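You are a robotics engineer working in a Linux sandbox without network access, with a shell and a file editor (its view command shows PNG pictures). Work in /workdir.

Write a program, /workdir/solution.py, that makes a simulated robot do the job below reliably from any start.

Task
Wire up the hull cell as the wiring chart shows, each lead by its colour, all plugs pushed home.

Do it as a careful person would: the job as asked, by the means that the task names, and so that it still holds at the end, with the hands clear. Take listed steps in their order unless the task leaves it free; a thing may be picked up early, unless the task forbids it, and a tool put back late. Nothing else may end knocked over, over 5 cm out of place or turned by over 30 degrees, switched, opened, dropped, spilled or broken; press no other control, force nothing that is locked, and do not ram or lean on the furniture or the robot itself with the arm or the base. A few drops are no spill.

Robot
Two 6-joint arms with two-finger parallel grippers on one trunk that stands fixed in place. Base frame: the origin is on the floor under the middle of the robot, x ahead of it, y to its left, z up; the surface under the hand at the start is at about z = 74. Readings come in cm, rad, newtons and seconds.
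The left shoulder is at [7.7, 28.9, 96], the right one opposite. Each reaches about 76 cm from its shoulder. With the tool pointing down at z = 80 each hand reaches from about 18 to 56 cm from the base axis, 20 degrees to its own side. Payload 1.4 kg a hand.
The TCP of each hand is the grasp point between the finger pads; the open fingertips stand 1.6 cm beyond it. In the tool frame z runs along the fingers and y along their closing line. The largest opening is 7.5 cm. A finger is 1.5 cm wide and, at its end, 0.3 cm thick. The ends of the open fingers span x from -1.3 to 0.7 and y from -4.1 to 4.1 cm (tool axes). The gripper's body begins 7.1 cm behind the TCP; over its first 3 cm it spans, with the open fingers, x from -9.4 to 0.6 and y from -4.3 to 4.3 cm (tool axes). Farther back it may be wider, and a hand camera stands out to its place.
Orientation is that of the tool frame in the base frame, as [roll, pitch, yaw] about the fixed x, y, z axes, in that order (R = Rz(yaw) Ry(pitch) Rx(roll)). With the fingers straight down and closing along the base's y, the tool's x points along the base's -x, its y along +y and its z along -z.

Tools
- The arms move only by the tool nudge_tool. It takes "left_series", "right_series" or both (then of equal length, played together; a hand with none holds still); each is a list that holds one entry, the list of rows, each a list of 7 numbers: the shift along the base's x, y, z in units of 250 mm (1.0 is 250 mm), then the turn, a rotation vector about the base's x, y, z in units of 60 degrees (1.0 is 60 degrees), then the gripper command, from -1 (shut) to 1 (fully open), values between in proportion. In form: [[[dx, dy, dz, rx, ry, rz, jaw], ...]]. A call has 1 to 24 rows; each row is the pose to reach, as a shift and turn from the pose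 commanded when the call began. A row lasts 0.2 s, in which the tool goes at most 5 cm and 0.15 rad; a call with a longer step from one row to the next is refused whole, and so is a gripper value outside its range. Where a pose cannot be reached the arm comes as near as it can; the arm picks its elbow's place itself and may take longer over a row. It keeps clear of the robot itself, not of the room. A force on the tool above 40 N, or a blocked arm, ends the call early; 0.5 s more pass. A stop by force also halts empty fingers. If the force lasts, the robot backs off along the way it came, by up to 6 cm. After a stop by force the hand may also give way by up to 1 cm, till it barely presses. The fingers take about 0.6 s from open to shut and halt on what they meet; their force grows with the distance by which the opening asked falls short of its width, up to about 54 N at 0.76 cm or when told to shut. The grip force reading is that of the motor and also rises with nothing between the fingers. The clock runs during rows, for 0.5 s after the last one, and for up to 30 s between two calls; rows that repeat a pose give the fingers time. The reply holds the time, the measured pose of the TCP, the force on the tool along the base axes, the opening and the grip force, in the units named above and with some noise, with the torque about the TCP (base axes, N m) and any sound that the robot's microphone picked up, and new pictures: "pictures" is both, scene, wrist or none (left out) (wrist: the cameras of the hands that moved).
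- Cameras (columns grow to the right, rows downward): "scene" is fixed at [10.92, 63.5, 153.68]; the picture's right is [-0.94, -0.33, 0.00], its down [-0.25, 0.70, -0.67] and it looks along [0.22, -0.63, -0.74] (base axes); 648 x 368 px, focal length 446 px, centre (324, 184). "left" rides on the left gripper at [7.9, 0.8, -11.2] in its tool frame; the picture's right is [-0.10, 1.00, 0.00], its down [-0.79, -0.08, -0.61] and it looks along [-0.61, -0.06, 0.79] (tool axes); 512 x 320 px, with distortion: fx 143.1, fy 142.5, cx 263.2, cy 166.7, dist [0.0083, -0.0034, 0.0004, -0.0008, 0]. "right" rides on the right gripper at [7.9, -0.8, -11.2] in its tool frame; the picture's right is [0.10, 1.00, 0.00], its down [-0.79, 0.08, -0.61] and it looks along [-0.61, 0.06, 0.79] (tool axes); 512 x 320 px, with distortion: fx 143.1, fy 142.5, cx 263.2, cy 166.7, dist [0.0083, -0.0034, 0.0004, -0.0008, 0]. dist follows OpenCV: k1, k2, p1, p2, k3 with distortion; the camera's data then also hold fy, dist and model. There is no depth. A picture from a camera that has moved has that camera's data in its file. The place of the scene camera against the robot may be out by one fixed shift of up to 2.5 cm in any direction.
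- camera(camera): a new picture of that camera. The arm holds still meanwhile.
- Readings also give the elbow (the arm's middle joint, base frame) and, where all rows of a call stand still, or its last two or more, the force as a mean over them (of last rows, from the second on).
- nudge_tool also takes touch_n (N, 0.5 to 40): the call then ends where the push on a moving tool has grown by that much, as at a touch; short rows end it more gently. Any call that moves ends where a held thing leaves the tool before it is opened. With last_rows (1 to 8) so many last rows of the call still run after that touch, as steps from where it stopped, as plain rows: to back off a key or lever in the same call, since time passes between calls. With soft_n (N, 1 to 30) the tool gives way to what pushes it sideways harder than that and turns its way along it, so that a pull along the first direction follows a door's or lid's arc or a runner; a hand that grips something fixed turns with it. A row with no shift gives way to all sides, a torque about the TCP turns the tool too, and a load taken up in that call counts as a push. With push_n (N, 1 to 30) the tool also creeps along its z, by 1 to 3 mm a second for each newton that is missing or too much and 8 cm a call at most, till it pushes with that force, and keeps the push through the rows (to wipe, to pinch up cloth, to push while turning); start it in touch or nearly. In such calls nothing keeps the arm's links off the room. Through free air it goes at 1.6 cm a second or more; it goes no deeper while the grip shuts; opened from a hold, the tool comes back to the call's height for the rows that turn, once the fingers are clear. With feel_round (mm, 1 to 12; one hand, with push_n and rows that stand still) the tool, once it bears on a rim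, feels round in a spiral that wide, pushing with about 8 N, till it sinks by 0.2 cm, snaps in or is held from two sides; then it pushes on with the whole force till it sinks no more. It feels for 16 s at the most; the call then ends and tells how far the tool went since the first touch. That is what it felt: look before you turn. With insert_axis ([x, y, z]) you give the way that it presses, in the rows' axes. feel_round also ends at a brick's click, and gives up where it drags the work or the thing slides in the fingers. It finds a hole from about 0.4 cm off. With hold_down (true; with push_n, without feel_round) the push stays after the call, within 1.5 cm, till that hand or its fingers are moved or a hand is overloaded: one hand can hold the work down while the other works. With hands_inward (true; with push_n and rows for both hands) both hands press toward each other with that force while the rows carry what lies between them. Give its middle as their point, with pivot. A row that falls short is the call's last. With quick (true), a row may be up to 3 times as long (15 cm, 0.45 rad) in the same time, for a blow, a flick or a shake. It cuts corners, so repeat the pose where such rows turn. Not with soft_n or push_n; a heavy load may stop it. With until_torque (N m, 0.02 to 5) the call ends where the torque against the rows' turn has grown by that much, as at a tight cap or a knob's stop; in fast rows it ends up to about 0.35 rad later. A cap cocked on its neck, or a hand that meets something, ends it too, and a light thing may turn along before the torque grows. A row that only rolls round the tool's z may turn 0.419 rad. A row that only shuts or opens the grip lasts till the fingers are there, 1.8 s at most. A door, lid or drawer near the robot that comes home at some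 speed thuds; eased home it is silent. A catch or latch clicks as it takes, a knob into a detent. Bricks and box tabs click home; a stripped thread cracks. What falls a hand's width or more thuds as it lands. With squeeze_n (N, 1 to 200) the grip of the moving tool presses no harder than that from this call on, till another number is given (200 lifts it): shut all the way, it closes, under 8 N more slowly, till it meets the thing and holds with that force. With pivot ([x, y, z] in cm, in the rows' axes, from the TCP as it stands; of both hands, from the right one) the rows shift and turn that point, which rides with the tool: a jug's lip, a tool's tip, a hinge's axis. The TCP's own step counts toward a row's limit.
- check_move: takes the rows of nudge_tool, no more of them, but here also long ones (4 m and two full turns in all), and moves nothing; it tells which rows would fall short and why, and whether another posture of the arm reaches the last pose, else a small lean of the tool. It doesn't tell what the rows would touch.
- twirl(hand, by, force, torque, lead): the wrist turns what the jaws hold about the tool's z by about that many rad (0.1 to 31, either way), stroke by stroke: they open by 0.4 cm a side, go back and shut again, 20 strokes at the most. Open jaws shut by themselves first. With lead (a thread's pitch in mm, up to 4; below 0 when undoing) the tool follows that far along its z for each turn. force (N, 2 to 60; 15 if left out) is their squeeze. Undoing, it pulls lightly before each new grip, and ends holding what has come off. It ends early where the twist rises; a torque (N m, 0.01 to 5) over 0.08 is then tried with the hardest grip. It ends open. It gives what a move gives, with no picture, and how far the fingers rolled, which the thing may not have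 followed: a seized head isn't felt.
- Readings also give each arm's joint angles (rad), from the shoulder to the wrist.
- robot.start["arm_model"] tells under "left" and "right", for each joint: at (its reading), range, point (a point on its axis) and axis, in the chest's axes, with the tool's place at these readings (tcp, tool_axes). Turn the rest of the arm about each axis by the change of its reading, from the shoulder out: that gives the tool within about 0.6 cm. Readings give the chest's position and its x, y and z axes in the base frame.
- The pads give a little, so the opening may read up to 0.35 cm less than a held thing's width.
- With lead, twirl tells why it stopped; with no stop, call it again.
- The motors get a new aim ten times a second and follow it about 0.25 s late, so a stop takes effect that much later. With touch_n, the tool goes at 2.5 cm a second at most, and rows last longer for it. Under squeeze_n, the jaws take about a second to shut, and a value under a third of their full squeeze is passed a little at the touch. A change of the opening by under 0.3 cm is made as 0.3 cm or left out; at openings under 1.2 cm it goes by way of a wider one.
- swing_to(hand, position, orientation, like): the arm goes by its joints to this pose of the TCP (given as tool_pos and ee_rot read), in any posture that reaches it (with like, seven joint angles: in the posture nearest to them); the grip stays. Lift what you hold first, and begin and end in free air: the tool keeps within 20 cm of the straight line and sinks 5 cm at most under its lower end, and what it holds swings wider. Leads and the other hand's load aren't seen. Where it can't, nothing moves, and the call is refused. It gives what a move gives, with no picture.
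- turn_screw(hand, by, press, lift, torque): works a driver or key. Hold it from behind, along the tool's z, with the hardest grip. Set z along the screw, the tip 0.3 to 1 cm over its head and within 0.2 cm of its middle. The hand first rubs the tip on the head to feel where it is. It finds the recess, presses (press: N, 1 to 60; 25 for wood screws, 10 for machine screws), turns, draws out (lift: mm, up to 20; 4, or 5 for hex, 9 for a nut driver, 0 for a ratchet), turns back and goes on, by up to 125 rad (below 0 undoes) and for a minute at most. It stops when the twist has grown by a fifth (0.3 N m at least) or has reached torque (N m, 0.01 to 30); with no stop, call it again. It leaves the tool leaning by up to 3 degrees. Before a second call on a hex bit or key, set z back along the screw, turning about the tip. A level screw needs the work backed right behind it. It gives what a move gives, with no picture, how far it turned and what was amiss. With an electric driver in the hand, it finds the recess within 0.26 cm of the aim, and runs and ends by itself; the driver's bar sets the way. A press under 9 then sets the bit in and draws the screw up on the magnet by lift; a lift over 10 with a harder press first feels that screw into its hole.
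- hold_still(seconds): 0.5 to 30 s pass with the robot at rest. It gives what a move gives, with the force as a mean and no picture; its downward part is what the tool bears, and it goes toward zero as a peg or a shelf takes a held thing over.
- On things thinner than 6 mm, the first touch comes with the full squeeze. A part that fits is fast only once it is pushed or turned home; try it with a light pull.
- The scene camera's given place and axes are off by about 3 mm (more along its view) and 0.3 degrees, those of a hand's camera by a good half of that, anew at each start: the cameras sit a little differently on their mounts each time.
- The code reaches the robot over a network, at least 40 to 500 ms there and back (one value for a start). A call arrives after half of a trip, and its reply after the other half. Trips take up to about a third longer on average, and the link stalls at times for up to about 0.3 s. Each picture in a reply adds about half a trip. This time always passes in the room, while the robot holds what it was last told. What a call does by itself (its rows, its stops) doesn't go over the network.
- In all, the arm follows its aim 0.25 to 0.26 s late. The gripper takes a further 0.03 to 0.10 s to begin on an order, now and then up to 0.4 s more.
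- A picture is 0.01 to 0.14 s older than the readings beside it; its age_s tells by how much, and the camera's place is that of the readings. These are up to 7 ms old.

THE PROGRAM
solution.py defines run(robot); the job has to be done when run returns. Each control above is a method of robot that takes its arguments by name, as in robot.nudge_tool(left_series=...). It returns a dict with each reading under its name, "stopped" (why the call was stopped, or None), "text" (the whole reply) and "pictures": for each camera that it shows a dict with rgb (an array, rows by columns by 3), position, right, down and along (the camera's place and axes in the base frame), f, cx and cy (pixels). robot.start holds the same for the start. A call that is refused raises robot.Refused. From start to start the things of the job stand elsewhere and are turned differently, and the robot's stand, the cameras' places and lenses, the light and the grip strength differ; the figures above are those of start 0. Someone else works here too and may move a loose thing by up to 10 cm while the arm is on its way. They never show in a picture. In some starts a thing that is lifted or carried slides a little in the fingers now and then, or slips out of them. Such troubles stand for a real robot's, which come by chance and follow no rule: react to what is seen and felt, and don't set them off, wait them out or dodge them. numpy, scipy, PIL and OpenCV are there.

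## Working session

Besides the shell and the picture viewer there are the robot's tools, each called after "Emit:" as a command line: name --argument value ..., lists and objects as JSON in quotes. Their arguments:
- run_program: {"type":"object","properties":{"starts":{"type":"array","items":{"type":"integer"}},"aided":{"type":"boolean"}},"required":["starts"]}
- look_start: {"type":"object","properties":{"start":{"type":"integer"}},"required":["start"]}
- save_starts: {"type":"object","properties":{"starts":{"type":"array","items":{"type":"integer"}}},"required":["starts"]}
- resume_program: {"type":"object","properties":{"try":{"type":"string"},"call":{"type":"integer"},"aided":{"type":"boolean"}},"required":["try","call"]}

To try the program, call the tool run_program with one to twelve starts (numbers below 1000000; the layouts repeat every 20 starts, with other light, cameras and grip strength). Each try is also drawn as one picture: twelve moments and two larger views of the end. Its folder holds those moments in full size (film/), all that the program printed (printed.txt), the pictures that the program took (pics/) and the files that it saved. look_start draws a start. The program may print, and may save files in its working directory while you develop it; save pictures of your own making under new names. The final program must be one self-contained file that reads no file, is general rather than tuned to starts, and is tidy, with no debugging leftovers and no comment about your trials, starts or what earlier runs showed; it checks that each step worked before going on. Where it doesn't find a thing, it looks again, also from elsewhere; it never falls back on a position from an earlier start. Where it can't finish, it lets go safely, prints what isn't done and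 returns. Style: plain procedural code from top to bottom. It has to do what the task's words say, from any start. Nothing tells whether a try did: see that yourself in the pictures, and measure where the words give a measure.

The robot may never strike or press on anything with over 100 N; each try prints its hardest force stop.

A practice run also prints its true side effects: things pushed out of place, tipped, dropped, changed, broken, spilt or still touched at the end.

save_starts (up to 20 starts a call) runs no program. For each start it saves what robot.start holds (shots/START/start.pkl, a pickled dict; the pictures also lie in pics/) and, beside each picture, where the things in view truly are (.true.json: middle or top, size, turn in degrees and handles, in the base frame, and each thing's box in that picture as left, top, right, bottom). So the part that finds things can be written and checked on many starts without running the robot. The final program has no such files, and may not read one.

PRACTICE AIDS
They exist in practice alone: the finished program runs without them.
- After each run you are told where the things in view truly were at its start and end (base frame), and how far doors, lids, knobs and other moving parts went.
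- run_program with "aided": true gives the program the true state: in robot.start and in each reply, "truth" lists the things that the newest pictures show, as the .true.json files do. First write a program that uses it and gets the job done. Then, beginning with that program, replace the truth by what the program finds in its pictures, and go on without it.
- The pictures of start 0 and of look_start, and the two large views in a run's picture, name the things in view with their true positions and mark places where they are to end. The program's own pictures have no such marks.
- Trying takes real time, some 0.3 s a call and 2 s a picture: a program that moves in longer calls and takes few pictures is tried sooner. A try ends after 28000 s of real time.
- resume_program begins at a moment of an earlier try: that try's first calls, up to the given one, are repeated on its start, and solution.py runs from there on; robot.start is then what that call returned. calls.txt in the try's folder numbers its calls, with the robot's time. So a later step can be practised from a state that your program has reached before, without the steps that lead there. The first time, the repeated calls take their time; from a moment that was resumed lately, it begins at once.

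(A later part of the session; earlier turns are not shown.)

```bash
cd /workdir; cat parts/f_motion.py parts/g_survey.py
```

```text
# ---------------------------------------------------------------- moving

class Trouble(Exception):
    """A step didn't work."""


def joints_for(job, hand, goal, near=None, margin=0.04):
    """The readings at which the tool truly is at goal, or None if it is out of reach."""
    arm, errors = job["arms"][hand], job["state"][arm_part(hand)]
    offsets = errors[:6] + arm["slack"]
    if near is None:
        away = goal[:3, 3] - 15 * goal[:3, 2] - arm["points"][0]
        near = np.array([-SIDE[hand] * np.arctan2(away[1], away[0]), 0.6, 1.2, 0.6, np.pi / 2, 0]) - offsets
    joints = solve(arm, shifted(goal, -errors[6:]), near + offsets)
    if joints is None or (joints - offsets < arm["low"] + margin).any() or (joints - offsets > arm["high"] - margin).any():
        return None
    return joints - offsets


def pose_at(job, hand, joints):
    return true_pose(job, hand, joints + job["arms"][hand]["slack"], job["state"])


@functools.cache
def hand_points(gap):
    """Points all over the fingers, the gripper's body, the wrist and the camera, in the tool frame."""
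    gap, shares = max(gap, 2 * HALF), np.linspace(0, 1, 6)[:, None]
    fingers = [a + shares * (b - a) for part in finger_shape(gap) for a, b in itertools.combinations(part, 2)]
    body = list(itertools.product(np.linspace(-9.4, 0.6, 5), np.linspace(-4.6, 4.6, 5), (-7.1, -10.1)))
    wrist = [circle(z, 3.8, 8)[:, ::-1] - (4.4, 0, 0) for z in (-13, -17, -21)]
    camera = list(itertools.product((4.5, 7.2, 9.9), (-2, 0, 2), (-10.3, -13.3)))
    return np.vstack(fingers + [body, camera] + wrist)


def obstacles(job, hand):
    """Boxes that a hand has to keep out of."""
    plugs = [(seated_pose(job, socket), (-BODY - SLEEVE - 1, -HALF, -HALF), (BODY, HALF, HALF))
             for socket in job["plugged"]]
    other = (tool_pose(job, OTHER[hand]), (-10, -5, -24), (10, 5, 2))
    return device_boxes(job) + plugs + [SLAB, other]


def clearance(tool, points, boxes):
    return min(box_distance(carry(tool, points), box).min() for box in boxes)


def deck_gap(job, hand, joints):
    """The hand's distance from the deck as the robot reckons it; the robot won't go where there is none."""
    return clearance(forward(job["arms"][hand], joints)[0], hand_points(2 * HALF), [SLAB])


def line_to(job, hand, start, goal, joints, margin=0.02):
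    """Joint angles along a straight line of the tool, or None."""
    step = difference(goal, start)
    count = int(max(np.linalg.norm(step[:3]) / 2, np.linalg.norm(step[3:]) / 0.1)) + 1
    path = []
    for share in np.arange(1, count + 1) / count:
        joints = joints_for(job, hand, between(start, goal, share), joints, margin)
        if joints is None:
            return None
        path.append(joints)
    return path


def sweep_to(job, hand, start, goal):
    """Joint angles along a straight line of the joints."""
    count = int(np.abs(goal - start).sum() / 0.08) + 1
    return list(start + (goal - start) * (np.arange(1, count + 1) / count)[:, None])


def route(job, hand, goal, room):
    """A short path to goal that leaves room to everything known and doesn't stretch the held lead."""
    arm, start = job["arms"][hand], tool_pose(job, hand)
    end = joints_for(job, hand, goal, margin=0.02)
    if end is None:
        return None
    points, boxes, held = hand_points(arm["opening"]), obstacles(job, hand), arm["held"]
    if held:
        points = np.vstack([points, carry(held["grip"], [(x, 0, -HALF) for x in (-BODY, BODY, BODY + PIN)])])
    ends = [(frame[:3, 3], clearance(frame, points, boxes), carry(frame, points)[:, 2].min() - TABLE)
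            for frame in (start, goal)]
    least_gap = min(0.7, deck_gap(job, hand, arm["joints"]) - 0.1)

    def is_clear(path):
        for joints in path or []:
            tool = pose_at(job, hand, joints)
            if deck_gap(job, hand, joints) < least_gap:
                return False
            gain = [0.15 * np.linalg.norm(tool[:3, 3] - place) - 0.2 for place, _, _ in ends]
            if clearance(tool, points, boxes) < min(room, ends[0][1] + gain[0], ends[1][1] + gain[1]):
                return False
            if carry(tool, points)[:, 2].min() - TABLE < min(6.0, ends[0][2] + gain[0], ends[1][2] + gain[1]):
                return False
            if held and held["anchor"] is not None:
                if np.linalg.norm(tool[:3, 3] - held["anchor"]) > max(held["range"], *(
                        np.linalg.norm(place - held["anchor"]) + 1 for place, _, _ in ends)):
                    return False
        return path is not None

    path = line_to(job, hand, start, goal, arm["joints"])
    if is_clear(path):
        return path
    for height, inward in itertools.product((0, 84, 88, 93, 99, 105), (0, 0.5, 1)):
        ways = [shifted(frame, (inward * (30 - frame[0, 3]), 0, max(height - frame[2, 3], 0))) for frame in (start, goal)]
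        rise = line_to(job, hand, start, ways[0], arm["joints"], 0)
        fall = line_to(job, hand, goal, ways[1], end, 0)
        if is_clear(rise) and is_clear(fall):
            for across in (line_to(job, hand, *ways, rise[-1]), sweep_to(job, hand, rise[-1], fall[-1])):
                if is_clear(across):
                    return rise + across + fall[::-1] + [end]
    return None


def nudge(job, hand, steps):
    """Send rows given as shifts and rotation vectors from the pose now commanded."""
    jaw = job["arms"][hand]["opening"] / 3.75 - 1
    rows = [[*map(float, step[:3] / 25), *map(float, step[3:] / (60 * DEG)), float(np.clip(jaw, -1, 1))] for step in steps]
    try:
        take_in(job, job["robot"].nudge_tool(**{hand + "_series": [rows]}))
    except job["robot"].Refused as refusal:
        raise Trouble("a move was refused: " + str(refusal)) from refusal
    why = job["reply"]["stopped"] or next((key for key in job["reply"] if "out of reach" in key), None)
    if why:
        job["arms"][hand]["aim"] = job["arms"][hand]["joints"]
        raise Trouble(str(why))


def drive(job, hand, aims):
    """Give the joints these aims one after another."""
    arm = job["arms"][hand]
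    aims = list(np.clip(aims, arm["low"] + 0.025, arm["high"] - 0.025))
    rows, frames = [arm["aim"]], [forward(arm, arm["aim"])[0]]
    for aim in aims + aims[-1:]:
        step, last = difference(forward(arm, aim)[0], frames[-1]), rows[-1]
        count = int(max(np.linalg.norm(step[:3]) / 4.5, np.linalg.norm(step[3:]) / 0.135,
                        abs(aim[2] - last[2]) / (0.03 + 0.04 * aim[2] ** 2))) + 1    # a stretched arm swings easily
        rows += [last + (aim - last) * k / count for k in range(1, count + 1)]
        frames += [forward(arm, row)[0] for row in rows[-count:]]
    for first in range(0, len(rows) - 1, 24):
        nudge(job, hand, [difference(frame, frames[first]) for frame in frames[first + 1:first + 25]])
    arm["aim"] = aims[-1]


def follow(job, hand, path):
    """Run along joint angles; each joint is aimed past its goal by what friction and play will take."""
    arm = job["arms"][hand]
    aims, joints, lead = [], arm["joints"] + arm["lash"], np.clip(arm["aim"] - arm["joints"], -FRICTION, FRICTION)
    for goal in path:
        moves = np.abs(goal - joints) > 0.0015
        lead = np.where(moves, np.sign(goal - joints) * (FRICTION + BACKLASH), lead)
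        joints = np.where(moves, goal, joints)
        aims.append(joints + lead)
    drive(job, hand, aims)
    note("lag", hand, (arm["aim"] - arm["joints"]) * 1e3)


def slide(job, hand, goal):
    """Go in a straight line, as far as it is in reach."""
    start = tool_pose(job, hand)
    for share in (1, 0.8, 0.6, 0.4):
        path = line_to(job, hand, start, between(start, goal, share), job["arms"][hand]["joints"], 0)
        if path is not None:
            return follow(job, hand, path)
    return None


def travel(job, hand, goal):
    path = route(job, hand, goal, 2.0) or route(job, hand, goal, 1.0) or route(job, hand, goal, 0.2)
    if path is None:
        raise Trouble("there is no clear way")
    follow(job, hand, path)
    job["arms"][hand]["droop"] *= 0.5
    if distance_between(tool_pose(job, hand), goal) > 3:
        raise Trouble("the hand didn't get there")


def shake(job, hand, middle, rows, ramp):
    """Aim at middle with a slight, dying shake that frees the joints of their friction.

    The joints swing against one another, so that the tool itself hardly does.
    """
    arm, count = job["arms"][hand], np.arange(rows)
    slope = jacobian(arm, middle)[1][:3] * [[1], [1], [2]]
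    swings = [FRICTION * (first, 1, *rest) for first, *rest in itertools.product((1, -1), repeat=5)]
    swing = min(swings, key=lambda swing: np.linalg.norm(slope @ swing))
    shares, sizes = np.minimum((count + 1) / ramp, 1), np.linspace(3.0, 0.4, rows) * (-1) ** count
    drive(job, hand, [arm["aim"] + (middle - arm["aim"]) * share + size * swing for share, size in zip(shares, sizes)] + [middle])


def settle(job, hand, goal, tolerance):
    """Bring the tool exactly to a nearby goal in free air, and learn how far the joints droop there."""
    arm = job["arms"][hand]
    joints = joints_for(job, hand, goal, arm["joints"], 0)
    if joints is None:
        raise Trouble("a pose is out of reach")
    if distance_between(tool_pose(job, hand), goal) > 3:
        slide(job, hand, goal)
    for _ in range(3):
        shake(job, hand, joints + arm["droop"], 13, 4)
        arm["droop"] = np.clip(arm["droop"] + 0.6 * (joints - arm["joints"]), -2 * FRICTION, 2 * FRICTION)
        note("settle", hand, difference(goal, tool_pose(job, hand))[:3], arm["droop"] * 1e3)
        if distance_between(tool_pose(job, hand), goal) < tolerance:
            return
    if distance_between(tool_pose(job, hand), goal) > 1:
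        raise Trouble("the hand didn't get there")


def set_fingers(job, hand, opening):
    job["arms"][hand]["opening"] = opening
    nudge(job, hand, [np.zeros(6)] * 3)


def look(job, hand, search=()):
    """Take a picture with a hand's camera, and learn from the sockets that it shows."""
    if job["arms"][hand]["joints"][2] < 1.3:
        take_in(job, job["robot"].hold_still(seconds=0.8))
    view = job["view"] = new_view(job, hand, job["robot"].camera(camera=hand)["pictures"][hand])
    sight_sockets(job, view, search)
    seen(job, view)
    return view


# ---------------------------------------------------------------- getting to know the bench

def rise(job, hand, height=84.0):
    """Lift the hand, slanting away from what stands close by."""
    tool, boxes = tool_pose(job, hand), obstacles(job, hand)
    points, up = hand_points(job["arms"][hand]["opening"]), height - tool[2, 3]
    if up > 1.5:
        goals = [shifted(tool, (slant * up, 0, up)) for slant in (0, 0.4, -0.4, 0.8, -0.8)]
        slide(job, hand, max(goals, key=lambda goal: min(
            [1.5] + [clearance(between(tool, goal, share), points, boxes) for share in (0.3, 0.6, 1)])))


def park(job, hand):
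    if SIDE[hand] * tool_pose(job, hand)[1, 3] < 40 or tool_pose(job, hand)[2, 3] < 97:
        rise(job, hand)
        travel(job, hand, hand_pose((27, 44 * SIDE[hand], 101), -20 * DEG * SIDE[hand]))


def look_from(job, hand, goal, search=()):
    """The view from goal, or None if the hand can't get there."""
    try:
        park(job, OTHER[hand])
        rise(job, hand)
        job["arms"][hand]["opening"] = 7.5
        travel(job, hand, goal)
    except Trouble as trouble:
        note("look_from", trouble)
        return None
    return look(job, hand, search)


def survey(job):
    """Find the devices, and by the sight of their sockets from many postures how the arms truly stand."""
    prior, covariance, sightings = job["state"].copy(), job["covariance"], []
    for hand in HANDS:
        offsets = []
        for x, y, z, yaw, tilt in ((30, 12, 94, 0, 45), (32, -10, 94, -10, 40), (32, 0, 96, -30, 25),
                                   (34, 16, 94, 25, 35), (35, 14, 85, -25, 45), (35, -6, 85, 0, 45),
                                   (32, -14, 88, -55, 40)):
            view = look_from(job, hand, hand_pose((x, y * SIDE[hand], z), yaw * SIDE[hand] * DEG, tilt * DEG), DEVICES)
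            if view:
                sightings.append(view["sighting"])
                offsets.append(finger_offset(view))
        offset = np.median([offset for offset in offsets if offset is not None] or [0])
        job["arms"][hand]["mount"] = shifted(job["arms"][hand]["mount"], (0, -offset, 0))
        note("mount", offset, offsets)
    if len(job["found"]) < len(DEVICES):
        raise Trouble("a device is not to be seen")
    absorb(job, sightings, np.r_[prior[:18], job["state"][18:]], covariance)


def is_missing(job, colour):
    return len(free_sockets(job, colour)) > sum(plug["colour"] == colour for plug in job["loose"])


def hand_for(job, y):
    """The hand to look with at y: the one that is at work, if it reaches so far."""
    hand = min(HANDS, key=lambda hand: tool_pose(job, hand)[2, 3])
    return hand if SIDE[hand] * y > -12 else OTHER[hand]


def search(job, colours):
    """Look from where most is to be seen of the ground on which a plug of these colours may lie."""
    chance = sum(job["leads"][colour]["chance"] / job["leads"][colour]["chance"].sum() for colour in colours)
    view, options = dict(job["view"], gap=7.5), []
    for station in itertools.product(range(28, 47, 6), range(-32, 49, 8), (0, 45, -45, 85, -85)):
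        tool = hand_pose((*station[:2], 85), station[2] * DEG)
        view.update(tool=tool, camera=tool @ job["arms"][view["hand"]]["mount"])
        gain = chance[in_sight(job, dict(view, covers=hand_covers(view)), GROUND, 30)].sum()
        gain /= 1 + job["stations"][-12:].count(station)
        options += [(gain / (50 + distance_between(tool, tool_pose(job, hand))), station, hand, tool) for hand in HANDS]
    for colour in colours:
        job["leads"][colour]["looks"] += 1
    options = (option for option in sorted(options, key=lambda option: -option[0])
               if can_stand(job, option[2], [option[3]], 7.5, 3))
    for _, station, hand, tool in itertools.islice(options, 4):
        job["stations"].append(station)
        view = look_from(job, hand, tool)
        if view:
            note_plugs(job, view)
            return
```

```bash
cd /workdir; cat parts/h_plan.py parts/i_pick.py
```

```text
# ---------------------------------------------------------------- choosing what to do next

def new_grip(skew, tilt, lean, firm=False, back=False, high=0.0):
    """A way to take a plug. The closing fingers take out the skew; only a firm grip serves for plugging in."""
    return {"skew": skew * DEG, "tilt": tilt * DEG, "lean": lean * DEG, "firm": firm, "back": back, "high": high,
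            "opening": 3.0 + abs(skew) / 25, "bite": 0.9 if firm else 0.0,
            "cost": (skew / 25) ** 2 + abs(lean) / 10 + (0 if firm else abs(tilt) / 40 + high)}


def firm_grips():
    return [new_grip(skew, 46, lean, True) for skew in (0, 12, -12, 25, -25) for lean in (0, 15, -15)]


def shifting_grips():
    return [new_grip(skew, tilt, lean, False, back, high)
            for skew in (0, 20, -20, 40, -40) for tilt in (0, 20, -15, -30, 40) for lean in (0, 15, -15, 30, -30, 40, -40)
            for back in (False, True) for high in ((0, 0.55) if lean == 0 else (0,))]


def grasp_pose(plug, grip):
    """The tool's pose with the fingertips astride the plug, and the plug's pose in the tool once they shut."""
    spot, yaw = carry(plug, (-grip["bite"], 0, 0)), heading(plug) + grip["skew"]
    facing = yaw + np.pi * grip["back"]
    tool = hand_pose((0, 0, 0), facing, grip["tilt"], grip["lean"])
    tool = shifted(tool, spot - carry(tool, (-0.3, 0, 1.0)))
    lowest = carry(tool, np.vstack(finger_shape(2 * HALF)))[:, 2].min()
    leaning = turn((0, 0, facing)) @ turn((grip["lean"], 0, 0))
    tool = shifted(tool, leaning[:, 2] * (spot[2] - HALF + grip["high"] - lowest) / leaning[2, 2])
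    taken = pose(spot, leaning @ turn((0, 0, yaw - facing)) @ turn((0, -np.arcsin(plug[2, 0]), 0)))
    return tool, inverse(tool) @ taken @ pose((grip["bite"], 0, 0))


def lifted(tool, height, ahead=0.0):
    """The tool's pose moved up and forward within the plane between the fingers."""
    onward = np.cross(tool[:3, 1], (0, 0, 1))
    onward /= np.linalg.norm(onward)
    return shifted(tool, ahead * onward + height * np.cross(onward, tool[:3, 1]))


def can_stand(job, hand, tools, gap, margin=0.7):
    """Whether the hand can take all these poses with ease and without touching anything."""
    boxes, joints = obstacles(job, hand)[:-1], None
    if any(clearance(tool, hand_points(gap), boxes) < margin for tool in tools):
        return False
    for tool in tools:
        joints = joints_for(job, hand, tool, joints, 0.06)
        if joints is None or joints[2] < 0.35 or deck_gap(job, hand, joints) < 1:
            return False
    return True


def hover_pose(job, hand, plug, grip):
    """A pose from which the camera looks closely and steeply down on the plug; or None."""
    for share in (0.3, 0.65, 1):
        tool = lifted(grasp_pose(plug, dict(grip, tilt=share * grip["tilt"]))[0], 8, 2)
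        if can_stand(job, hand, [tool], grip["opening"]):
            return tool
    return None


def other_things(plug, points):
    """How much there is of anything but the plug's own lead at each point, from 0 to 1; nan where it is hidden."""
    view = plug["view"]
    pixels = pixels_of(view, points)
    tone = np.max([sample(view["tone"][colour], pixels, np.nan) for colour in CHART if colour != plug["colour"]], axis=0)
    return np.where(outside(view["covers"], pixels) > 1, tone, np.nan)


def clutter(plug, grip):
    """How much of other things lies where the fingertips come down, from 0 to 1."""
    x, y, _ = carry(plug["pose"], (-grip["bite"], 0, 0))
    frame = flat_pose(x, y, TABLE + 0.4, heading(plug["pose"]) + grip["skew"])
    zone = np.array(list(itertools.product(np.linspace(-1.5, 1.0, 8), np.linspace(0.9, grip["opening"] / 2 + 0.4, 6), [0])))
    worst = max(np.nan_to_num(other_things(plug, carry(frame, zone * (1, side, 1)))).mean() for side in (1, -1))
    return min(3 * worst, 1) * (0.3 if grip["high"] else 1)


def choose_grip(job, hand, plug, grips, margin=0.7):
    """The cheapest of the grips that the hand can manage, as a step; or None."""
    misses = [miss for miss in job["misses"] if miss["hand"] == hand and not miss["socket"] and is_same(miss["plug"], plug)]
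    kinds = {(grip["skew"], grip["high"]): grip for grip in grips}
    mess = {kind: clutter(plug, grip) if "view" in plug else 0 for kind, grip in kinds.items()}
    costs = [grip["cost"] + 5 * mess[grip["skew"], grip["high"]]
             + sum(1 + (miss["grip"] == grip) for miss in misses if miss["grip"]["firm"] == grip["firm"]) for grip in grips]
    for k in np.argsort(costs, kind="stable"):
        tool = grasp_pose(plug["pose"], grips[k])[0]
        if can_stand(job, hand, [tool, lifted(tool, 5)], grips[k]["opening"], margin):
            hover = hover_pose(job, hand, plug["pose"], grips[k])
            if hover is not None:
                return {"cost": costs[k], "hand": hand, "plug": plug, "grip": grips[k], "hover": hover, "socket": None}
    return None


def socket_cost(job, hand, socket):
    """How awkward it is for the hand to push a plug into the socket; None if it can't."""
    held = grasp_pose(flat_pose(0, 0, TABLE + HALF, 0), firm_grips()[0])[1]
    joints = None
    for place in ((-6.5, 0, 3), (-2.1, 0, -2), (1, 0, 0)):
        joints = joints_for(job, hand, seated_pose(job, socket) @ pose(place) @ inverse(held), joints, 0.1)
        if joints is None or joints[2] < 0.7:
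            return None
    return 3 * max(1.3 - joints[2], 0) + 1.5 * sum((miss["hand"], miss["socket"]) == (hand, socket) for miss in job["misses"])


def socket_costs(job, colour):
    costs = {(hand, socket): socket_cost(job, hand, socket) for hand in HANDS for socket in free_sockets(job, colour)}
    return {key: cost for key, cost in costs.items() if cost is not None}


def crowding(job, plug, socket):
    """How near to the loops of the finished leads the lead's other plug will come to lie."""
    others = [other for other in job["loose"] if other["colour"] == plug["colour"] and other is not plug]
    span = [seated_pose(job, taken)[1, 3] for taken in job["plugged"]]
    if not others or not span:
        return 0
    y, reach = seated_pose(job, socket)[1, 3], LEAD_LENGTH[plug["colour"]] - 6
    end = np.clip(others[0]["pose"][1, 3], y - reach, y + reach)
    return np.clip(8 - max(end - max(span), min(span) - end), 0, 12) / 5


def plugging_steps(job, plug, sockets, margin=0.7):
    """For each hand the best way to take the plug straight to a socket; sockets holds what each costs."""
    steps, natural = [], free_sockets(job, plug["colour"])[0 if plug["pose"][1, 0] > 0 else -1]
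    for hand in HANDS:
        costs = [(cost + 2.5 * (socket != natural), socket) for (by, socket), cost in sockets.items() if by == hand]
        step = choose_grip(job, hand, plug, firm_grips(), margin) if costs else None
        if step:
            steps.append(dict(step, socket=min(costs)[1], cost=step["cost"] + min(costs)[0], grip_cost=step["cost"]))
    return steps


def steps_for(job, plug, sockets):
    """The ways to plug it in or, where it can't be gripped well as it lies, to shift it first."""
    steps = plugging_steps(job, plug, sockets)
    best = min(steps, key=lambda step: step["grip_cost"], default={"cost": 0, "grip_cost": np.inf})
    price = 2.5 + job["leads"][plug["colour"]]["shifts"]
    if best["grip_cost"] > price:
        price += max(best["cost"] - best["grip_cost"], 0)
        shifts = [choose_grip(job, hand, plug, shifting_grips()) for hand in HANDS]
        steps += [dict(step, cost=step["cost"] + price) for step in shifts if step]
    return [dict(step, sockets=sockets) for step in steps]


def clearing_steps(job, step):
    """The ways to shift a plug that would lie under the step's socket or be buried by the lead's loop."""
    colour, steps = step["plug"]["colour"], []
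    for plug in job["loose"] if step["socket"] else []:
        buried = plug["colour"] != colour and loop_gap(job, colour, plug["pose"]) < 4.5
        tries = sum(is_same(miss["plug"], plug) for miss in job["misses"]) + job["leads"][plug["colour"]]["shifts"]
        if plug is not step["plug"] and (buried or is_under(job, plug["pose"], step["socket"])) and tries < 4:
            steps += steps_for(job, plug, {})
    return steps


def loop_gap(job, colour, frame):
    """How far a plug lies from where the lead's loop will rest on the table once it is plugged in."""
    angles = np.linspace(0, np.pi, 21)[:, None]
    left, right = (carry(socket_pose(job["state"], socket), (-7 - 12 * np.sin(angles)) * (1, 0, 0)) for socket in CHART[colour])
    return np.linalg.norm((left + (right - left) * (1 - np.cos(angles)) / 2 - frame[:3, 3])[:, :2], axis=1).min()


def is_under(job, frame, socket):
    ahead, side, _ = carry(inverse(socket_pose(job["state"], socket)), frame[:3, 3])
    return ahead > -9 and abs(side) < 5


def anchor_of(job, colour):
    """Where the cord leaves the lead's other plug if that is plugged in, or None."""
    taken = [socket for socket in CHART[colour] if socket in job["plugged"]]
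    return carry(seated_pose(job, taken[0]), (-BODY - SLEEVE - 2, 0, 0)) if taken else None


def place_cost(job, plug, frame):
    """How poor a spot frame is for the plug: far off, crowded, or where a loop will come to lie."""
    colour, move = plug["colour"], frame[:3, 3] - plug["pose"][:3, 3]
    anchor = anchor_of(job, colour)
    if anchor is not None and np.linalg.norm(carry(frame, (-6, 0, 0)) - anchor) > LEAD_LENGTH[colour] - 9:
        return np.inf
    if np.linalg.norm(move) < 4 or any(is_under(job, frame, socket) for socket in SOCKETS):
        return np.inf
    patch = np.stack(np.meshgrid(np.linspace(-3, 3, 9), np.linspace(-3, 3, 9), -0.4), -1).reshape(-1, 3)
    cost = 20 * np.nan_to_num(other_things(plug, carry(frame, patch)), nan=0.05).mean()
    cord = np.linspace(carry(frame, (2, 0, 0)), carry(plug["pose"], (-18, 0, 0)), 12)
    cost += sum(max(5 - np.linalg.norm(cord - other["pose"][:3, 3], axis=1).min(), 0) for other in job["loose"] if other is not plug)
    for other in CHART:
        if other != colour and (job["order"].index(other) < job["order"].index(colour) or anchor_of(job, other) is not None):
            cost += np.clip(8 - loop_gap(job, other, frame), 0, 8) / 1.5
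    return cost + (np.linalg.norm(move) + max(-move @ plug["pose"][:3, 0], 0) + 2 * max(move[0], 0)) / 10


def place_for(job, step):
    """The tool's pose for laying the plug on a clear spot, if possible one where it can be gripped firmly."""
    hand, plug, grip = step["hand"], step["plug"], step["grip"]
    sockets, places, best = socket_costs(job, plug["colour"]), [], (np.inf, None)
    for x, y in itertools.product(range(24, 49, 3), np.arange(*job["span"], 3)):
        for swing in (0, 30, -30, 60, -60, 90, -90) if abs(y - plug["pose"][1, 3]) < 27 else ():
            frame = flat_pose(x, y, TABLE + HALF, heading(plug["pose"]) + swing * DEG)
            places.append((place_cost(job, plug, frame) + abs(swing) / 90, frame))
    for cost, frame in sorted(places, key=lambda place: place[0])[:400]:
        tool = grasp_pose(frame @ flat_pose(0, 0, 0, -grip["skew"]), grip)[0]
        if cost < best[0] and can_stand(job, hand, [tool, lifted(tool, 7)], grip["opening"], 1.5):
            steps = plugging_steps(job, {"colour": plug["colour"], "pose": frame}, sockets, 2.5)
            cost += min([0.5 * step["grip_cost"] for step in steps], default=3 + abs(frame[0, 3] - 33) / 5)
            best = min(best, (cost, tool), key=lambda entry: entry[0])
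    if best[1] is None:
        raise Trouble("there is no place for the plug")
    return best[1]


def leads_in_order(job):
    """The unfinished leads. One that is begun comes first; one that keeps failing has to wait."""
    def rank(colour):
        return sum(miss["plug"]["colour"] == colour for miss in job["misses"]) // 5, len(free_sockets(job, colour))

    return sorted((colour for colour in job["order"] if free_sockets(job, colour)), key=rank)


def is_cornered(job, plug):
    """Whether the plug lies so near a device that a pull on its cord might take it out of reach."""
    tries = sum(is_same(miss["plug"], plug) for miss in job["misses"])
    return tries < 2 and min(box_distance(plug["pose"][:3, 3], box) for box in device_boxes(job)) < 6


def plan(job):
    """The next step: a plug, a hand, a grip and, unless it is only to be shifted, a socket. None if there is none."""
    for colour in leads_in_order(job):
        sockets, steps = socket_costs(job, colour), []
        for plug in job["loose"]:
            for step in steps_for(job, plug, sockets) if plug["colour"] == colour else []:
                step["cost"] += 10 * max(0.7 - plug["share"], 0) + (crowding(job, plug, step["socket"]) if step["socket"] else 1)
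                steps.append(step)
        steps = [step for step in steps if is_cornered(job, step["plug"])] or steps
        if steps:
            best = min(steps, key=lambda step: step["cost"])
            return min(clearing_steps(job, best), key=lambda step: step["cost"], default=best)
    return None


# ---------------------------------------------------------------- picking a plug up and putting it down

def touch_down(job, hand, tool):
    """Lower the fingertips gently from just above till they rest on the table."""
    arm = job["arms"][hand]
    joints = joints_for(job, hand, tool, arm["joints"], 0)
    if joints is None:
        raise Trouble("a pose is out of reach")
    with contextlib.suppress(Trouble):    # a stop means that they are there
        shake(job, hand, joints + arm["droop"], 17, 14)


def go_to_plug(job, step):
    """See the plug from close by. Returns the step as it is best done then, or None if this hand is not to do it."""
    hand, plug = step["hand"], step["plug"]
    park(job, OTHER[hand])
    job["arms"][hand]["opening"] = step["grip"]["opening"]
    if distance_between(tool_pose(job, hand), step["hover"]) > 4:
        rise(job, hand)
    travel(job, hand, step["hover"])
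    forget(job, plug)
    found = [other for other in note_plugs(job, look(job, hand)) if other["colour"] == plug["colour"]]
    if not any(is_same(other, plug) for other in found):
        job["decoys"].append(plug)
    near = min(found, key=lambda other: other["range"], default=None)
    if near is None or near["range"] > CLOSE:
        return None
    steps = steps_for(job, near, step["sockets"])
    best = min(steps, key=lambda step: step["cost"] + 1.5 * (step["hand"] != hand), default=None)
    return best if best and best["hand"] == hand else None


def see_lying(job, hand, plug):
    """The plug's pose as seen with the fingertips just above it."""
    view = without_shadows(look(job, hand))
    shifts = itertools.product([0], np.arange(-0.9, 0.91, 0.3), np.arange(-0.6, 0.61, 0.3))
    start = best_start(view, plug["colour"], plug["pose"], shifts, view["covers"])
    close = fit_plug(view, plug["colour"], start, plug["doubt"] + doubt(0.1, 0.3, 0.25, 0.02, 0.02, 0.03), view["covers"])
    note("close", close and (close["share"], (inverse(plug["pose"]) @ close["pose"])[:3, 3], close["pose"][:3, 3]))
    if close is None or close["share"] < 0.35:
        forget(job, plug)
        raise Trouble("the plug isn't where it was")
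    return close["pose"]


def pick(job, step):
    """Take the plug that the hand hovers over, and lift it."""
    hand, plug, grip = step["hand"], step["plug"], step["grip"]
    arm, tool = job["arms"][hand], grasp_pose(plug["pose"], grip)[0]
    above = 2.0 + grip["opening"] / 2 * abs(np.sin(grip["lean"]))
    arm["opening"] = grip["opening"]
    travel(job, hand, lifted(tool, 5))
    slide(job, hand, lifted(tool, above + 0.2))
    tool, held = grasp_pose(see_lying(job, hand, plug), grip)
    settle(job, hand, lifted(tool, above), 0.3)
    touch_down(job, hand, lifted(tool, 0.0 if grip["high"] else -0.25))
    error = difference(tool, tool_pose(job, hand))[:3]
    set_fingers(job, hand, 0)
    forget(job, plug)
    say("gripped", error, arm["gap"], job["reply"][hand + "_grip_force"])
    if not 1.0 < arm["gap"] < (1.43 if grip["firm"] else 1.75 if grip["lean"] else 1.5):
        set_fingers(job, hand, grip["opening"])
        raise Trouble("the fingers didn't shut on the plug alone")
    arm["held"] = {"colour": plug["colour"], "grip": held @ pose(error @ (tool @ held)[:3, :3] * (1, 0, 0.7)), "anchor": anchor_of(job, plug["colour"]),
                   "range": LEAD_LENGTH[plug["colour"]] - 4, "from": tool}
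    job["leads"][plug["colour"]]["looks"] = 0
    rise(job, hand, 83 if grip["firm"] else 81)
    check_hold(job, hand)


def check_hold(job, hand):
    if job["arms"][hand]["gap"] < 0.9:
        raise Trouble("the plug has slipped out")


def see_held(job, view):
    """Measure how the held plug sits in the fingers."""
    held = job["arms"][view["hand"]]["held"]
    frame, fits = view["tool"] @ held["grip"], []
    start = best_start(view, held["colour"], frame, [(0, 0, lift) for lift in np.arange(-0.9, 0.61, 0.15)], [])
    across = 0.01 if held["colour"] == "black" else 0.06    # black doesn't show against the fingers
    for pitch in np.array([0, 8, -8, 16, -16]) * DEG:
        fit = fit_plug(view, held["colour"], start @ pose((0, 0, 0), turn((0, pitch, 0))), doubt(0.1, across, 0.2, 0.02, 0.015, 0.01), [])
        if fit:
            fits.append((fit["share"] - abs(pitch), fit["pose"]))
    if not fits:
        raise Trouble("the held plug is not to be seen")
    change = inverse(frame) @ max(fits, key=lambda fit: fit[0])[1]
    say("held", np.array([fit[0] for fit in fits]), change[:3, 3], turn_vector(change[:3, :3]) / DEG)
    held["grip"] = held["grip"] @ change


def put_down(job, hand, tool):
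    """Lay the held plug on the table with the hand at this pose."""
    arm = job["arms"][hand]
    travel(job, hand, lifted(tool, 5))
    check_hold(job, hand)
    slide(job, hand, lifted(tool, 1.8))
    touch_down(job, hand, lifted(tool, 0.1))
    set_fingers(job, hand, 3.2)
    expect_plug(job, arm["held"]["colour"], tool[:3, 3])
    arm["held"] = None
    slide(job, hand, lifted(tool, 9))
    note_plugs(job, look(job, hand))
```

```bash
cd /workdir; cat parts/j_insert.py parts/k_run.py dev/dbg.py dev/full.py dev/ed.py
```

```text
# ---------------------------------------------------------------- pushing a plug home

# Pitch and yaw about the pin, in degrees, that are tried when a plug wedges in its socket.
TWISTS = [(0, 0), (2.5, 0), (-2.5, 0), (0, 2.2), (0, -2.2), (5, 0), (-5, 0),
          (2.5, 2.2), (2.5, -2.2), (-2.5, -2.2), (-2.5, 2.2), (0, 4.4), (0, -4.4)]


def plugging_pose(job, hand, socket, place, twist=(0, 0)):
    """The tool's pose when the held plug lies along the socket's axis, at place from its seat."""
    tip = pose((BODY + PIN, 0, 0))
    plug = seated_pose(job, socket) @ tip @ pose(place, turn(np.r_[0, twist] * DEG)) @ inverse(tip)
    return plug @ inverse(job["arms"][hand]["held"]["grip"])


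def pin_place(job, hand, socket):
    """How far the held plug's pin is from where it is when seated, in the device's axes."""
    plug = inverse(seated_pose(job, socket)) @ tool_pose(job, hand) @ job["arms"][hand]["held"]["grip"]
    return carry(plug, (BODY + PIN, 0, 0)) - (BODY + PIN, 0, 0)


def press(job, hand, socket, place, force, rows=12, twist=(0, 0)):
    """Aim the joints so that with the pin at place they give just that force, and the plug stays straight."""
    arm = job["arms"][hand]
    joints = joints_for(job, hand, plugging_pose(job, hand, socket, place, twist), arm["joints"], 0)
    if joints is not None:
        tool, slope = jacobian(arm, joints)
        force = seated_pose(job, socket)[:3, :3] @ force
        lever = carry(tool @ arm["held"]["grip"], (BODY, 0, 0)) - tool[:3, 3]
        torque = slope.T @ np.r_[force, np.cross(lever, force)] / 100
        with contextlib.suppress(Trouble):    # a stop only ends this push
            shake(job, hand, joints + arm["droop"] + torque / STIFFNESS, rows, 2)
    check_hold(job, hand)
    return pin_place(job, hand, socket)


def standing_back(job, hand, socket, side, height):
    """The tool's pose with the pin some way before the socket, as far as the robot's deck leaves room."""
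    for back in (6.4, 5.5, 4.7, 4.0, 3.4):
        tool = plugging_pose(job, hand, socket, (-back, side, height))
        joints = joints_for(job, hand, tool, margin=-0.1)
        if clearance(tool, hand_points(2 * HALF), [SLAB]) > 1.2 and (joints is None or deck_gap(job, hand, joints) > 1.2):
            break
    return tool


def stand_before(job, hand, socket, side, height):
    if distance_between(tool_pose(job, hand), standing_back(job, hand, socket, side, height)) > 2:
        travel(job, hand, standing_back(job, hand, socket, side, max(height, 3)))
    slide(job, hand, standing_back(job, hand, socket, side, height))
    check_hold(job, hand)


def line_up(job, hand, socket):
    """Bring the pin just before the socket, seeing both in one picture on the way."""
    device, sighted = SOCKETS[socket][0], False
    if np.linalg.norm(pin_place(job, hand, socket)) < 3:
        slide(job, hand, standing_back(job, hand, socket, 0, 0))
    stand_before(job, hand, socket, 0, -0.5)
    for side, height in ((0, -0.5), (7, 7), (-7, 7), (4, 12), (-4, 12), (0, -1.7)):
        with contextlib.suppress(Trouble):    # another place will do
            stand_before(job, hand, socket, side, height)
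        check_hold(job, hand)
        view = look(job, hand)
        track_device(job, view, device)
        see_held(job, view)
        sighted |= sockets_seen(view, device) > 1
        say("sighted", side, height, sockets_seen(view, device), np.sqrt(np.diag(job["covariance"])[device_part(device)]) / (1, 1, DEG))
        if sighted and is_known(job, device):
            break
    if not sighted:
        raise Trouble("the socket is not to be seen")
    stand_before(job, hand, socket, 0, -0.5)
    settle(job, hand, plugging_pose(job, hand, socket, (-PIN - 1.2, 0, -2.0)), 0.5)
    view = look(job, hand)
    see_held(job, view)
    say("lined up", socket in view["sighting"][3], len(view["sighting"][3]))
    settle(job, hand, plugging_pose(job, hand, socket, (-PIN - 1.0, 0, 0)), 0.25)


def likeliest_spot(tried, spread):
    """Where the hole most likely is, given where the pin has stood on the panel."""
    spots = np.array(list(itertools.product(np.arange(-0.7, 0.71, 0.05), repeat=2)))
    chance = np.exp(-0.5 * ((spots / spread) ** 2).sum(1))
    for spot in tried:
        chance *= 1 - 0.9 * np.exp(-0.5 * ((spots - spot) ** 2).sum(1) / 0.15 ** 2)
    return spots[chance.argmax()]


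def has_snapped(job):
    return any("snap" in sound for sound in job["sounds"])


def find_hole(job, hand, socket):
    """Rub the pin lightly over the panel till a firmer push makes it sink in.

    Returns how deep the panel's face lies, and whether the pin is in.
    """
    tried, depths, target, lead, face = [], [], np.zeros(2), np.zeros(2), np.inf
    place = press(job, hand, socket, (0.3 - PIN, 0, 0), (1, 0, 0))
    for _ in range(12):
        lead = np.clip(lead + 0.6 * (target - place[1:]), -0.6, 0.6)
        place = press(job, hand, socket, (place[0] + 0.2, *(target + lead)), (1, 0, 0))
        pushed = press(job, hand, socket, place + (0.2, 0, 0), (12, 0, -3), 8)
        face = min(face, place[0])
        note("rub", target, lead, place, pushed)
        sunk = pushed[0] > min(face + 0.55, np.median(depths or [np.inf]) + 0.3)
        stuck = len(depths) > 1 and min(pushed[0], *depths[-2:]) > face + 0.3 and np.abs(place[1:] - tried[-2]).max() < 0.1
        if sunk or stuck or has_snapped(job):
            say("entered", len(tried), place, pushed)
            return face, True
        tried.append(place[1:])
        depths.append(pushed[0])
        target = likeliest_spot(tried, 0.2)
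    return face, False


def push_home(job, hand, socket, face):
    """Push till the plug snaps in. Where it wedges, ease off, turn it a little about the pin and push again.

    Bearing down as well keeps a light device from sliding.
    """
    rounds = [((0, 0), (17, 21, 24))] + [(twist, (24,)) for twist in TWISTS[1:]] + [(twist, (28,)) for twist in TWISTS[:5]]
    place = pin_place(job, hand, socket)
    for twist, forces in rounds:
        if len(forces) == 1:
            place = press(job, hand, socket, place, (4, 0, 0), 7, twist)
        depth = place[0]
        for force in forces:
            if has_snapped(job):
                return
            depth = press(job, hand, socket, (depth + 0.2, *place[1:]), (force, 0, -10), 6, twist)[0]
            say("push", twist, force, depth - face, "SNAP" * has_snapped(job))
            if not 0.55 < depth - face < 2.4 or has_snapped(job):
                return
        place = np.r_[depth - 0.2, place[1:]]


def draw_out(job, hand, socket, face):
    """Work the pin out of the socket without dragging the device along. Whether it is out."""
    place = pin_place(job, hand, socket)
    for force, twist in itertools.product(((-6, 0, 1.5), (-10, 0, -3)), TWISTS):
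        if place[0] < face - 0.3:
            return True
        place = press(job, hand, socket, place - (0.3, 0, 0), force, 7, twist)
        say("pull", twist, force, place[0] - face)
    return False


def plug_in(job, hand, socket):
    """Carry the held plug to the socket, push it home and let go of it."""
    for _ in range(2):
        line_up(job, hand, socket)
        job["sounds"] = []
        face, entered = find_hole(job, hand, socket)
        if entered:
            push_home(job, hand, socket, face)
        say("snap" if has_snapped(job) else "NO snap", entered)
        place = press(job, hand, socket, pin_place(job, hand, socket) - (0.3, 0, 0), (0, 0, 0), 6)
        slid = max(place[0] - face - PIN - 0.2, 0)
        say("slid", place[0] - face)
        loosen_device(job, SOCKETS[socket][0], 0.1 + slid, (0.7 + 5 * slid + 2 * (not has_snapped(job))) * DEG)
        if has_snapped(job) or not draw_out(job, hand, socket, face):
            job["plugged"].add(socket)
            job["wedged"] |= set() if has_snapped(job) else {socket}
            job["arms"][hand]["held"] = None
            set_fingers(job, hand, 3.0)
            slide(job, hand, shifted(tool_pose(job, hand), seated_pose(job, socket)[:3, :3] @ (-3, 0, 5)))
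            return
    raise Trouble("the plug won't go in")


# ---------------------------------------------------------------- the job

def free_hand(job, hand):
    """After a step that failed: lay down what the hand still holds, and lift the hand clear."""
    arm = job["arms"][hand]
    for last in (False, False, True):
        try:
            tool = tool_pose(job, hand)
            if arm["held"] and clearance(tool, hand_points(2 * HALF), device_boxes(job)) < 4:
                slide(job, hand, shifted(tool, (-5, 0, 1)))
            if arm["held"] and arm["gap"] > 0.9 and not last:
                rise(job, hand, 82)
                put_down(job, hand, arm["held"]["from"])
            elif arm["held"]:
                expect_plug(job, arm["held"]["colour"], tool[:3, 3])
                arm["held"] = None
                set_fingers(job, hand, 3.2)
            rise(job, hand)
            return
        except Trouble as trouble:
            print("While freeing the", hand, "hand:", trouble)


def take_step(job, step):
    hand, colour, socket = step["hand"], step["plug"]["colour"], None
    try:
        closer = go_to_plug(job, step)
        if closer is None:
            return
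        step = closer
        tell(step)
        place = None if step["socket"] else place_for(job, step)
        pick(job, step)
        mark(job, "picked")
        socket = step["socket"]
        if socket:
            plug_in(job, hand, socket)
            for plug in [plug for plug in job["loose"] if plug["colour"] == colour]:    # the cord has moved it
                forget(job, plug)
        else:
            job["leads"][colour]["shifts"] += 1
            put_down(job, hand, place)
    except Trouble as trouble:
        say("TROUBLE", trouble)
        job["misses"].append(dict(step, socket=socket))
        free_hand(job, hand)


def check_plugs(job):
    """Look at the plugs in their sockets, and strike out those that are not there."""
    unseen = set(job["plugged"])
    body = np.array(list(itertools.product((-1.3, -0.7, -0.1), (-0.3, 0.3), [0])))
    for (ahead, side), device in itertools.product(((-7, 0), (-9, 7), (-9, -7)), DEVICES):
        if unseen & set(sockets_of(device)):
            frame = device_pose(job["state"], device) @ pose((ahead, side, 14))
            view = look_from(job, hand_for(job, frame[1, 3]), hand_pose(frame[:3, 3], heading(frame), 5 * DEG))
            if view:
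                view = without_shadows(dict(view, covers=hand_covers(view)))
                for socket in sorted(unseen):
                    points = carry(seated_pose(job, socket), body)
                    tone = sample(view["tone"][SOCKETS[socket][1]], pixels_of(view, points)).mean()
                    note("check", socket, tone, in_sight(job, view, points, 32).all())
                    if tone > 0.6 and in_sight(job, view, points, 32).all():
                        unseen.remove(socket)
    job["plugged"] -= unseen
    say("checked", unseen)


def take_stock(job):
    """Find all plugs. The leads that lie nearest to the devices are to come first,
    so that cords are drawn over one another as little as may be."""
    for _ in range(18):
        missing = [colour for colour in CHART if is_missing(job, colour)]
        if missing:
            search(job, missing)
    job["order"].sort(key=lambda colour: -np.mean([plug["pose"][0, 3] for plug in job["loose"] if plug["colour"] == colour] or [50]))
    ys = [plug["pose"][1, 3] for plug in job["loose"]] + [socket_pose(job["state"], socket)[1, 3] for socket in SOCKETS]
    job["span"] = min(ys), min(max(ys), 33)    # where the table is known to be there and free
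    for lead in job["leads"].values():
        lead["looks"] = 0
    say("stock", job["order"], len(job["stations"]), [(p["colour"], p["pose"][:2, 3].round().tolist()) for p in job["loose"]])


def wire_up(job):
    """Plug in lead after lead, searching for a plug wherever one is missing."""
    for _ in range(200):
        mark(job, "step")
        if not leads_in_order(job):
            check_plugs(job)
            if not leads_in_order(job):
                return
        colours = leads_in_order(job)
        missing = [colour for colour in colours if is_missing(job, colour) and job["leads"][colour]["looks"] < 20]
        urgent = colours[0] in missing and job["leads"][colours[0]]["looks"] < 8
        step = None if urgent else plan(job)
        if step:
            tell(step)
            take_step(job, step)
        elif missing:
            say("search", missing, urgent)
            search(job, missing[:1] if urgent else missing)
        else:
            return


# ---------------------------------------------------------------- debugging
import pickle, time, traceback, sys, copy
np.set_printoptions(precision=2, suppress=True, linewidth=220)
LOG = {"f": None, "n": 0, "replies": [], "job": None, "marks": [], "views": [], "limit": 1300}
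def fmt(a): return [("%.2f" % x if isinstance(x, (float, np.floating)) else x) for x in a]
def note(*a):
    if LOG["f"] is None: LOG["f"] = open("notes.txt", "w")
    print("[%d]" % LOG["n"], *fmt(a), file=LOG["f"], flush=True)
def say(*a): note("*", *a)
def loud(*a): say(*a); print("[%d]" % LOG["n"], *fmt(a))
def tell(step):
    g = step["grip"]; p = step["plug"]
    say("STEP", p["colour"], p["pose"][:2, 3], round(heading(p["pose"]) / DEG), step["hand"], step["socket"] or "shift", "skew/tilt/lean", [round(g[k] / DEG) for k in ("skew", "tilt", "lean")], "back" * g["back"], "high" * (g["high"] > 0), "clutter", clutter(p, g), "cost", step["cost"], "share", p["share"], "r", round(p["range"]))
def slim(job):
    j = copy.deepcopy({k: v for k, v in job.items() if k not in ("robot", "reply", "loose", "decoys", "misses", "view")})
    for k in ("loose", "decoys"): j[k] = [dict(p, view=p["view"]["n"]) for p in job[k]]
    j["misses"] = [dict(m, plug=dict(m["plug"], view=None)) for m in job["misses"]]
    return j
def mark(job, name):
    LOG["marks"].append((LOG["n"], name, slim(job))); note("mark", name, "cpu", round(time.process_time()))
    if name == "step" and job["reply"]["time"] > LOG["limit"] and len(job["plugged"]) < 8: raise TimeUp()
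class TimeUp(Exception): pass
def seen(job, view):
    view["n"] = LOG["n"]
    LOG["views"].append(dict({k: v for k, v in view.items() if k not in ("tone", "level", "bright", "green")}, job=slim(job), truth=LOG["replies"][-1][2].get("truth")))
class Spy:
    def __init__(self, robot): self.r = robot; self.start = robot.start; self.Refused = robot.Refused; LOG["replies"].append(("start", {}, dict(robot.start)))
    def __getattr__(self, name):
        def call(**kw):
            r = getattr(self.r, name)(**kw); LOG["n"] += 1
            LOG["replies"].append((name, kw, dict(r)))
            if name == "nudge_tool":
                h = "left" if "left_series" in kw else "right"
                note("   ", h[0], len(kw[h + "_series"][0]), "t", r["time"], r[h + "_tool_pos"], "F", r[h + "_ft_force"], "gap", r[h + "_finger_gap"], r[h + "_grip_force"], r["stopped"] or "", r.get("heard") or "")
            return r
        return call
def dump():
    pickle.dump([(a, b, {k: v for k, v in r.items() if k != "pictures" or a == "start"}) for a, b, r in LOG["replies"]], open("log.pkl", "wb"))
    pickle.dump(LOG["marks"], open("marks.pkl", "wb")); pickle.dump(LOG["views"], open("views.pkl", "wb"))
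def revive(job, v):
    w = new_view(job, v["hand"], v["lens"]); w.update({k: v[k] for k in v if k not in ("job",)}); return w
def restore(robot, run, call):
    import glob
    d = glob.glob(f"/workdir/runs/{run}*")[0]
    job = [m[2] for m in pickle.load(open(d + "/marks.pkl", "rb")) if m[0] == call][-1]
    LOG["views"] = [v for v in pickle.load(open(d + "/views.pkl", "rb")) if v["n"] <= call]; V = {v["n"]: v for v in LOG["views"]}
    for p in job["loose"]: p["view"] = without_shadows(revive(job, V[p["view"]]))
    for p in job["decoys"]: p["view"] = {"n": 0}
    job["view"] = revive(job, LOG["views"][-1]); job["robot"] = Spy(robot); LOG["n"] = call; job.setdefault("sounds", []); job.setdefault("wedged", set())
    if "left_tool_pos" in robot.start: take_in(job, robot.start)
    return job
def brief(job):
    L = open("notes.txt").read().split("\n")
    loud("plugged", len(job["plugged"]), "steps", sum("gripped" in l for l in L), "cpu", round(time.process_time()), [l.split("TROUBLE ")[1][:28] for l in L if "TROUBLE" in l][:8])

def run(robot):
    job = new_job(Spy(robot))
    try:
        survey(job); say("devices", job["state"][18:]); take_stock(job)
        wire_up(job)
        for hand in HANDS: park(job, hand)
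    except TimeUp: loud("time is up")
    except Exception: loud(traceback.format_exc()[-600:])
    finally: dump(); brief(job)
def sub(f,a,b):
    import glob
    f=glob.glob('/workdir/parts/'+f+'*')[0];s=open(f).read();assert s.count(a)==1,(f,a,s.count(a));open(f,'w').write(s.replace(a,b))
```

```bash
cd /workdir; ls dev runs | tr '\n' ' ' | cut -c1-2500; echo; cat dev/lib.py dev/views.py | head -80; cat dev/m1.py dev/m6.py | head -70; ls shots | head -50 | tr '\n' ' '
```

```text
dev: ba.py ba2.py ba3.py base.py dbg.py e1.py e2.py e3.py e4.py e5.py ed.py full.py ins.py k.sh kin.py lib.py m1.py m2.py m3.py m4.py m5.py m6.py m7.py m8.py mont.py n.sh reach.py sim1.py t1.py t10.py t11.py t12.py t13.py t14.py t15.py t16.py t17.py t18.py t19.py t2.py t20.py t21.py t22.py t23.py t24.py t25.py t26.py t27.py t28.py t29.py t3.py t30.py t31.py t4.py t5.py t6.py t7.py t8.py t9.py tr.py u1.py u2.py u3.py u4.py u5.py u6.py u7.py u8.py u9.py views.py vis.py x1.py x2.py x3.py x4.py x5.py x6.py x7.py x8.py x9.py  runs: 002_start1 003_start0 004_start0 004_start1 004_start4 004_start7 005_start0 005_start4 006_start0 007_start9 008_start1 009_start1 010_start1 011_start1 012_start1 013_start1 014_start0 015_start0 016_start0 017_start0 018_start0 019_start0 020_start0 021_start0 022_start0 023_start0 024_start14 024_start6 025_start0 025_start14 025_start6 026_start14 026_start6 027_start10 027_start2 027_start3 027_start7 028_start10 028_start14 028_start4 028_start6 029_start10 030_start10 031_start10 032_start10 032_start11 032_start12 032_start13 032_start15 032_start16 032_start17 032_start18 032_start19 032_start3 032_start5 032_start8 033_start3 034_start3 

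import glob,pickle,sys,types,numpy as np,cv2
np.set_printoptions(precision=2,suppress=True,linewidth=200)
src=''.join(open(f).read() for f in sorted(glob.glob('/workdir/parts/[a-y]_*.py')))
def note(*a):pass
exec(compile(src,'parts','exec'),globals())
def load(run): return pickle.load(open(glob.glob(f'/workdir/runs/{run}*/log.pkl')[0],'rb'))
def job_of(start): return new_job(types.SimpleNamespace(start=start))
def shot(i): return pickle.load(open(f'/workdir/shots/{i}/start.pkl','rb'))
def draw(view,polys,pts=(),box=None,s=5,size=50,gamma=.8):
    P=np.vstack(polys) if len(polys) else None
    if box is None:c=P.mean(0).astype(int);box=(c[0]-size,c[1]-size*3//4,c[0]+size,c[1]+size*3//4)
    x0,y0,x1,y1=box
    a=cv2.copyMakeBorder(view['lens']['rgb'][...,::-1].copy(),200,200,200,200,0)[y0+200:y1+200,x0+200:x1+200]
    a=cv2.resize((255*(a/255.)**gamma).astype(np.uint8),None,fx=s,fy=s,interpolation=cv2.INTER_CUBIC)
    for p in polys:cv2.polylines(a,[np.round(((p-[x0,y0]+.5)*s-.5)*8).astype(np.int32)],True,(0,255,0),1,cv2.LINE_AA,3)
    for p in pts:cv2.circle(a,tuple(np.round((p-[x0,y0]+.5)*s-.5).astype(int).tolist()),1,(255,0,255),-1)
    return np.ascontiguousarray(a[::-1,::-1])
def label(a,t):cv2.putText(a,t,(3,13),0,.45,(255,0,255),1);return a
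def sheet(ims,cols,f='/workdir/tmp/a.png'):
    ims=list(ims)
    while len(ims)%cols:ims.append(ims[0]*0)
    cv2.imwrite(f,np.vstack([np.hstack(ims[i:i+cols]) for i in range(0,len(ims),cols)]))
from kin import things
FACE={'rectifier':8,'hull cell':6,'ammeter':5.5}
def true_device(t):
    a=np.radians(t['yaw']+90);return np.array([t['centre'][0]-FACE[t['name']]*np.cos(a),t['centre'][1]-FACE[t['name']]*np.sin(a),wrapped(a)])
def true_plugs(T):
    out=[]
    for t in T:
        if 'plug' in t['name']:
            c=t['name'].split()[0];ld=[l for l in T if l['name']==c+' lead']
            if not ld:continue
            e=min(np.array(ld[0]['corners']),key=lambda e:np.linalg.norm(e-t['centre']));d=np.array(t['centre'])-e;d/=np.linalg.norm(d)
            out.append((c,np.array(t['centre'])-.1*d,d))
    return out
from lib import *
import time
def views(run):
    out=[]
    for v in pickle.load(open(glob.glob(f'/workdir/runs/{run}*/views.pkl')[0],'rb')):
        job=v['job'];w=new_view(job,v['hand'],v['lens']);w.update({k:v[k] for k in v});w['run']=run;yield w
def loose_truth(v):
    return [(c,p,d) for c,p,d in true_plugs(v['truth'] or []) if p[2]<77]
from views import *
# m1.py RUN[:from:to] ... top-down mosaics
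ims=[]
S=4
X,Y=np.meshgrid(np.arange(75,0,-1/S),np.arange(75,-65,-1/S),indexing='ij');G=np.stack([X,Y,X*0+TABLE],-1)
for arg in sys.argv[1:]:
    run,*r=arg.split(':');a,b=map(int,r) if r else (0,75)
    best=np.full(X.shape,1e9);im=np.zeros(X.shape+(3,),np.uint8)
    for v in views(run):
        if not a<=v['n']<=b:continue
        ok=in_sight(v['job'],dict(v,covers=hand_covers(v)),G,60);d=np.linalg.norm(G-v['camera'][:3,3],axis=-1)
        p=pixels_of(v,G).astype(np.float32);c=cv2.remap(v['lens']['rgb'][...,::-1].copy(),p[...,0],p[...,1],cv2.INTER_LINEAR)
        m=ok&(d<best);im[m]=c[m];best[m]=d[m]
    for x in range(10,70,10):cv2.line(im,(0,(75-x)*S),(8,(75-x)*S),(0,255,0));cv2.putText(im,str(x),(10,(75-x)*S+4),0,.35,(0,255,0))
    for y in range(-60,71,10):cv2.line(im,((75-y)*S,0),((75-y)*S,8),(0,255,0));cv2.putText(im,str(y),((75-y)*S-8,20),0,.35,(0,255,0))
    cv2.putText(im,arg,(40,40),0,.5,(255,0,255));ims.append(im)
sheet(ims,2)
from lib import *
say=note
def job_at(run,n):
    return [m[2] for m in pickle.load(open(f'/workdir/runs/{run}/marks.pkl','rb')) if m[0]==n][-1]
if __name__=='__main__':
  for n,hand,s in ((134,'left','MINUS'),(176,'left','CATHODE'),(193,'right','CATHODE')):
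    job=job_at('032_start17',n);g=standing_back(job,hand,s,0,3);arm=job['arms'][hand]
    e=joints_for(job,hand,g,margin=0.02);held=arm['held']
    pts=hand_points(arm['opening']);B=obstacles(job,hand)
    print(n,tool_pose(job,hand)[:3,3],g[:3,3],e,'clear',[round(clearance(g,pts,[b]),1) for b in B],'deck',e is not None and deck_gap(job,hand,e),held['anchor'],held['range'],route(job,hand,g) is not None)
    for back in (6.4,5.5,4.7,4,3.4):
        t=plugging_pose(job,hand,s,(-back,0,3));j=joints_for(job,hand,t,margin=-0.1);print('   ',back,j,route(job,hand,t) is not None)
  print(arm['low'],arm['high'])
0 1 10 11 12 13 14 15 16 17 18 19 2 3 4 5 6 7 8 9 
```

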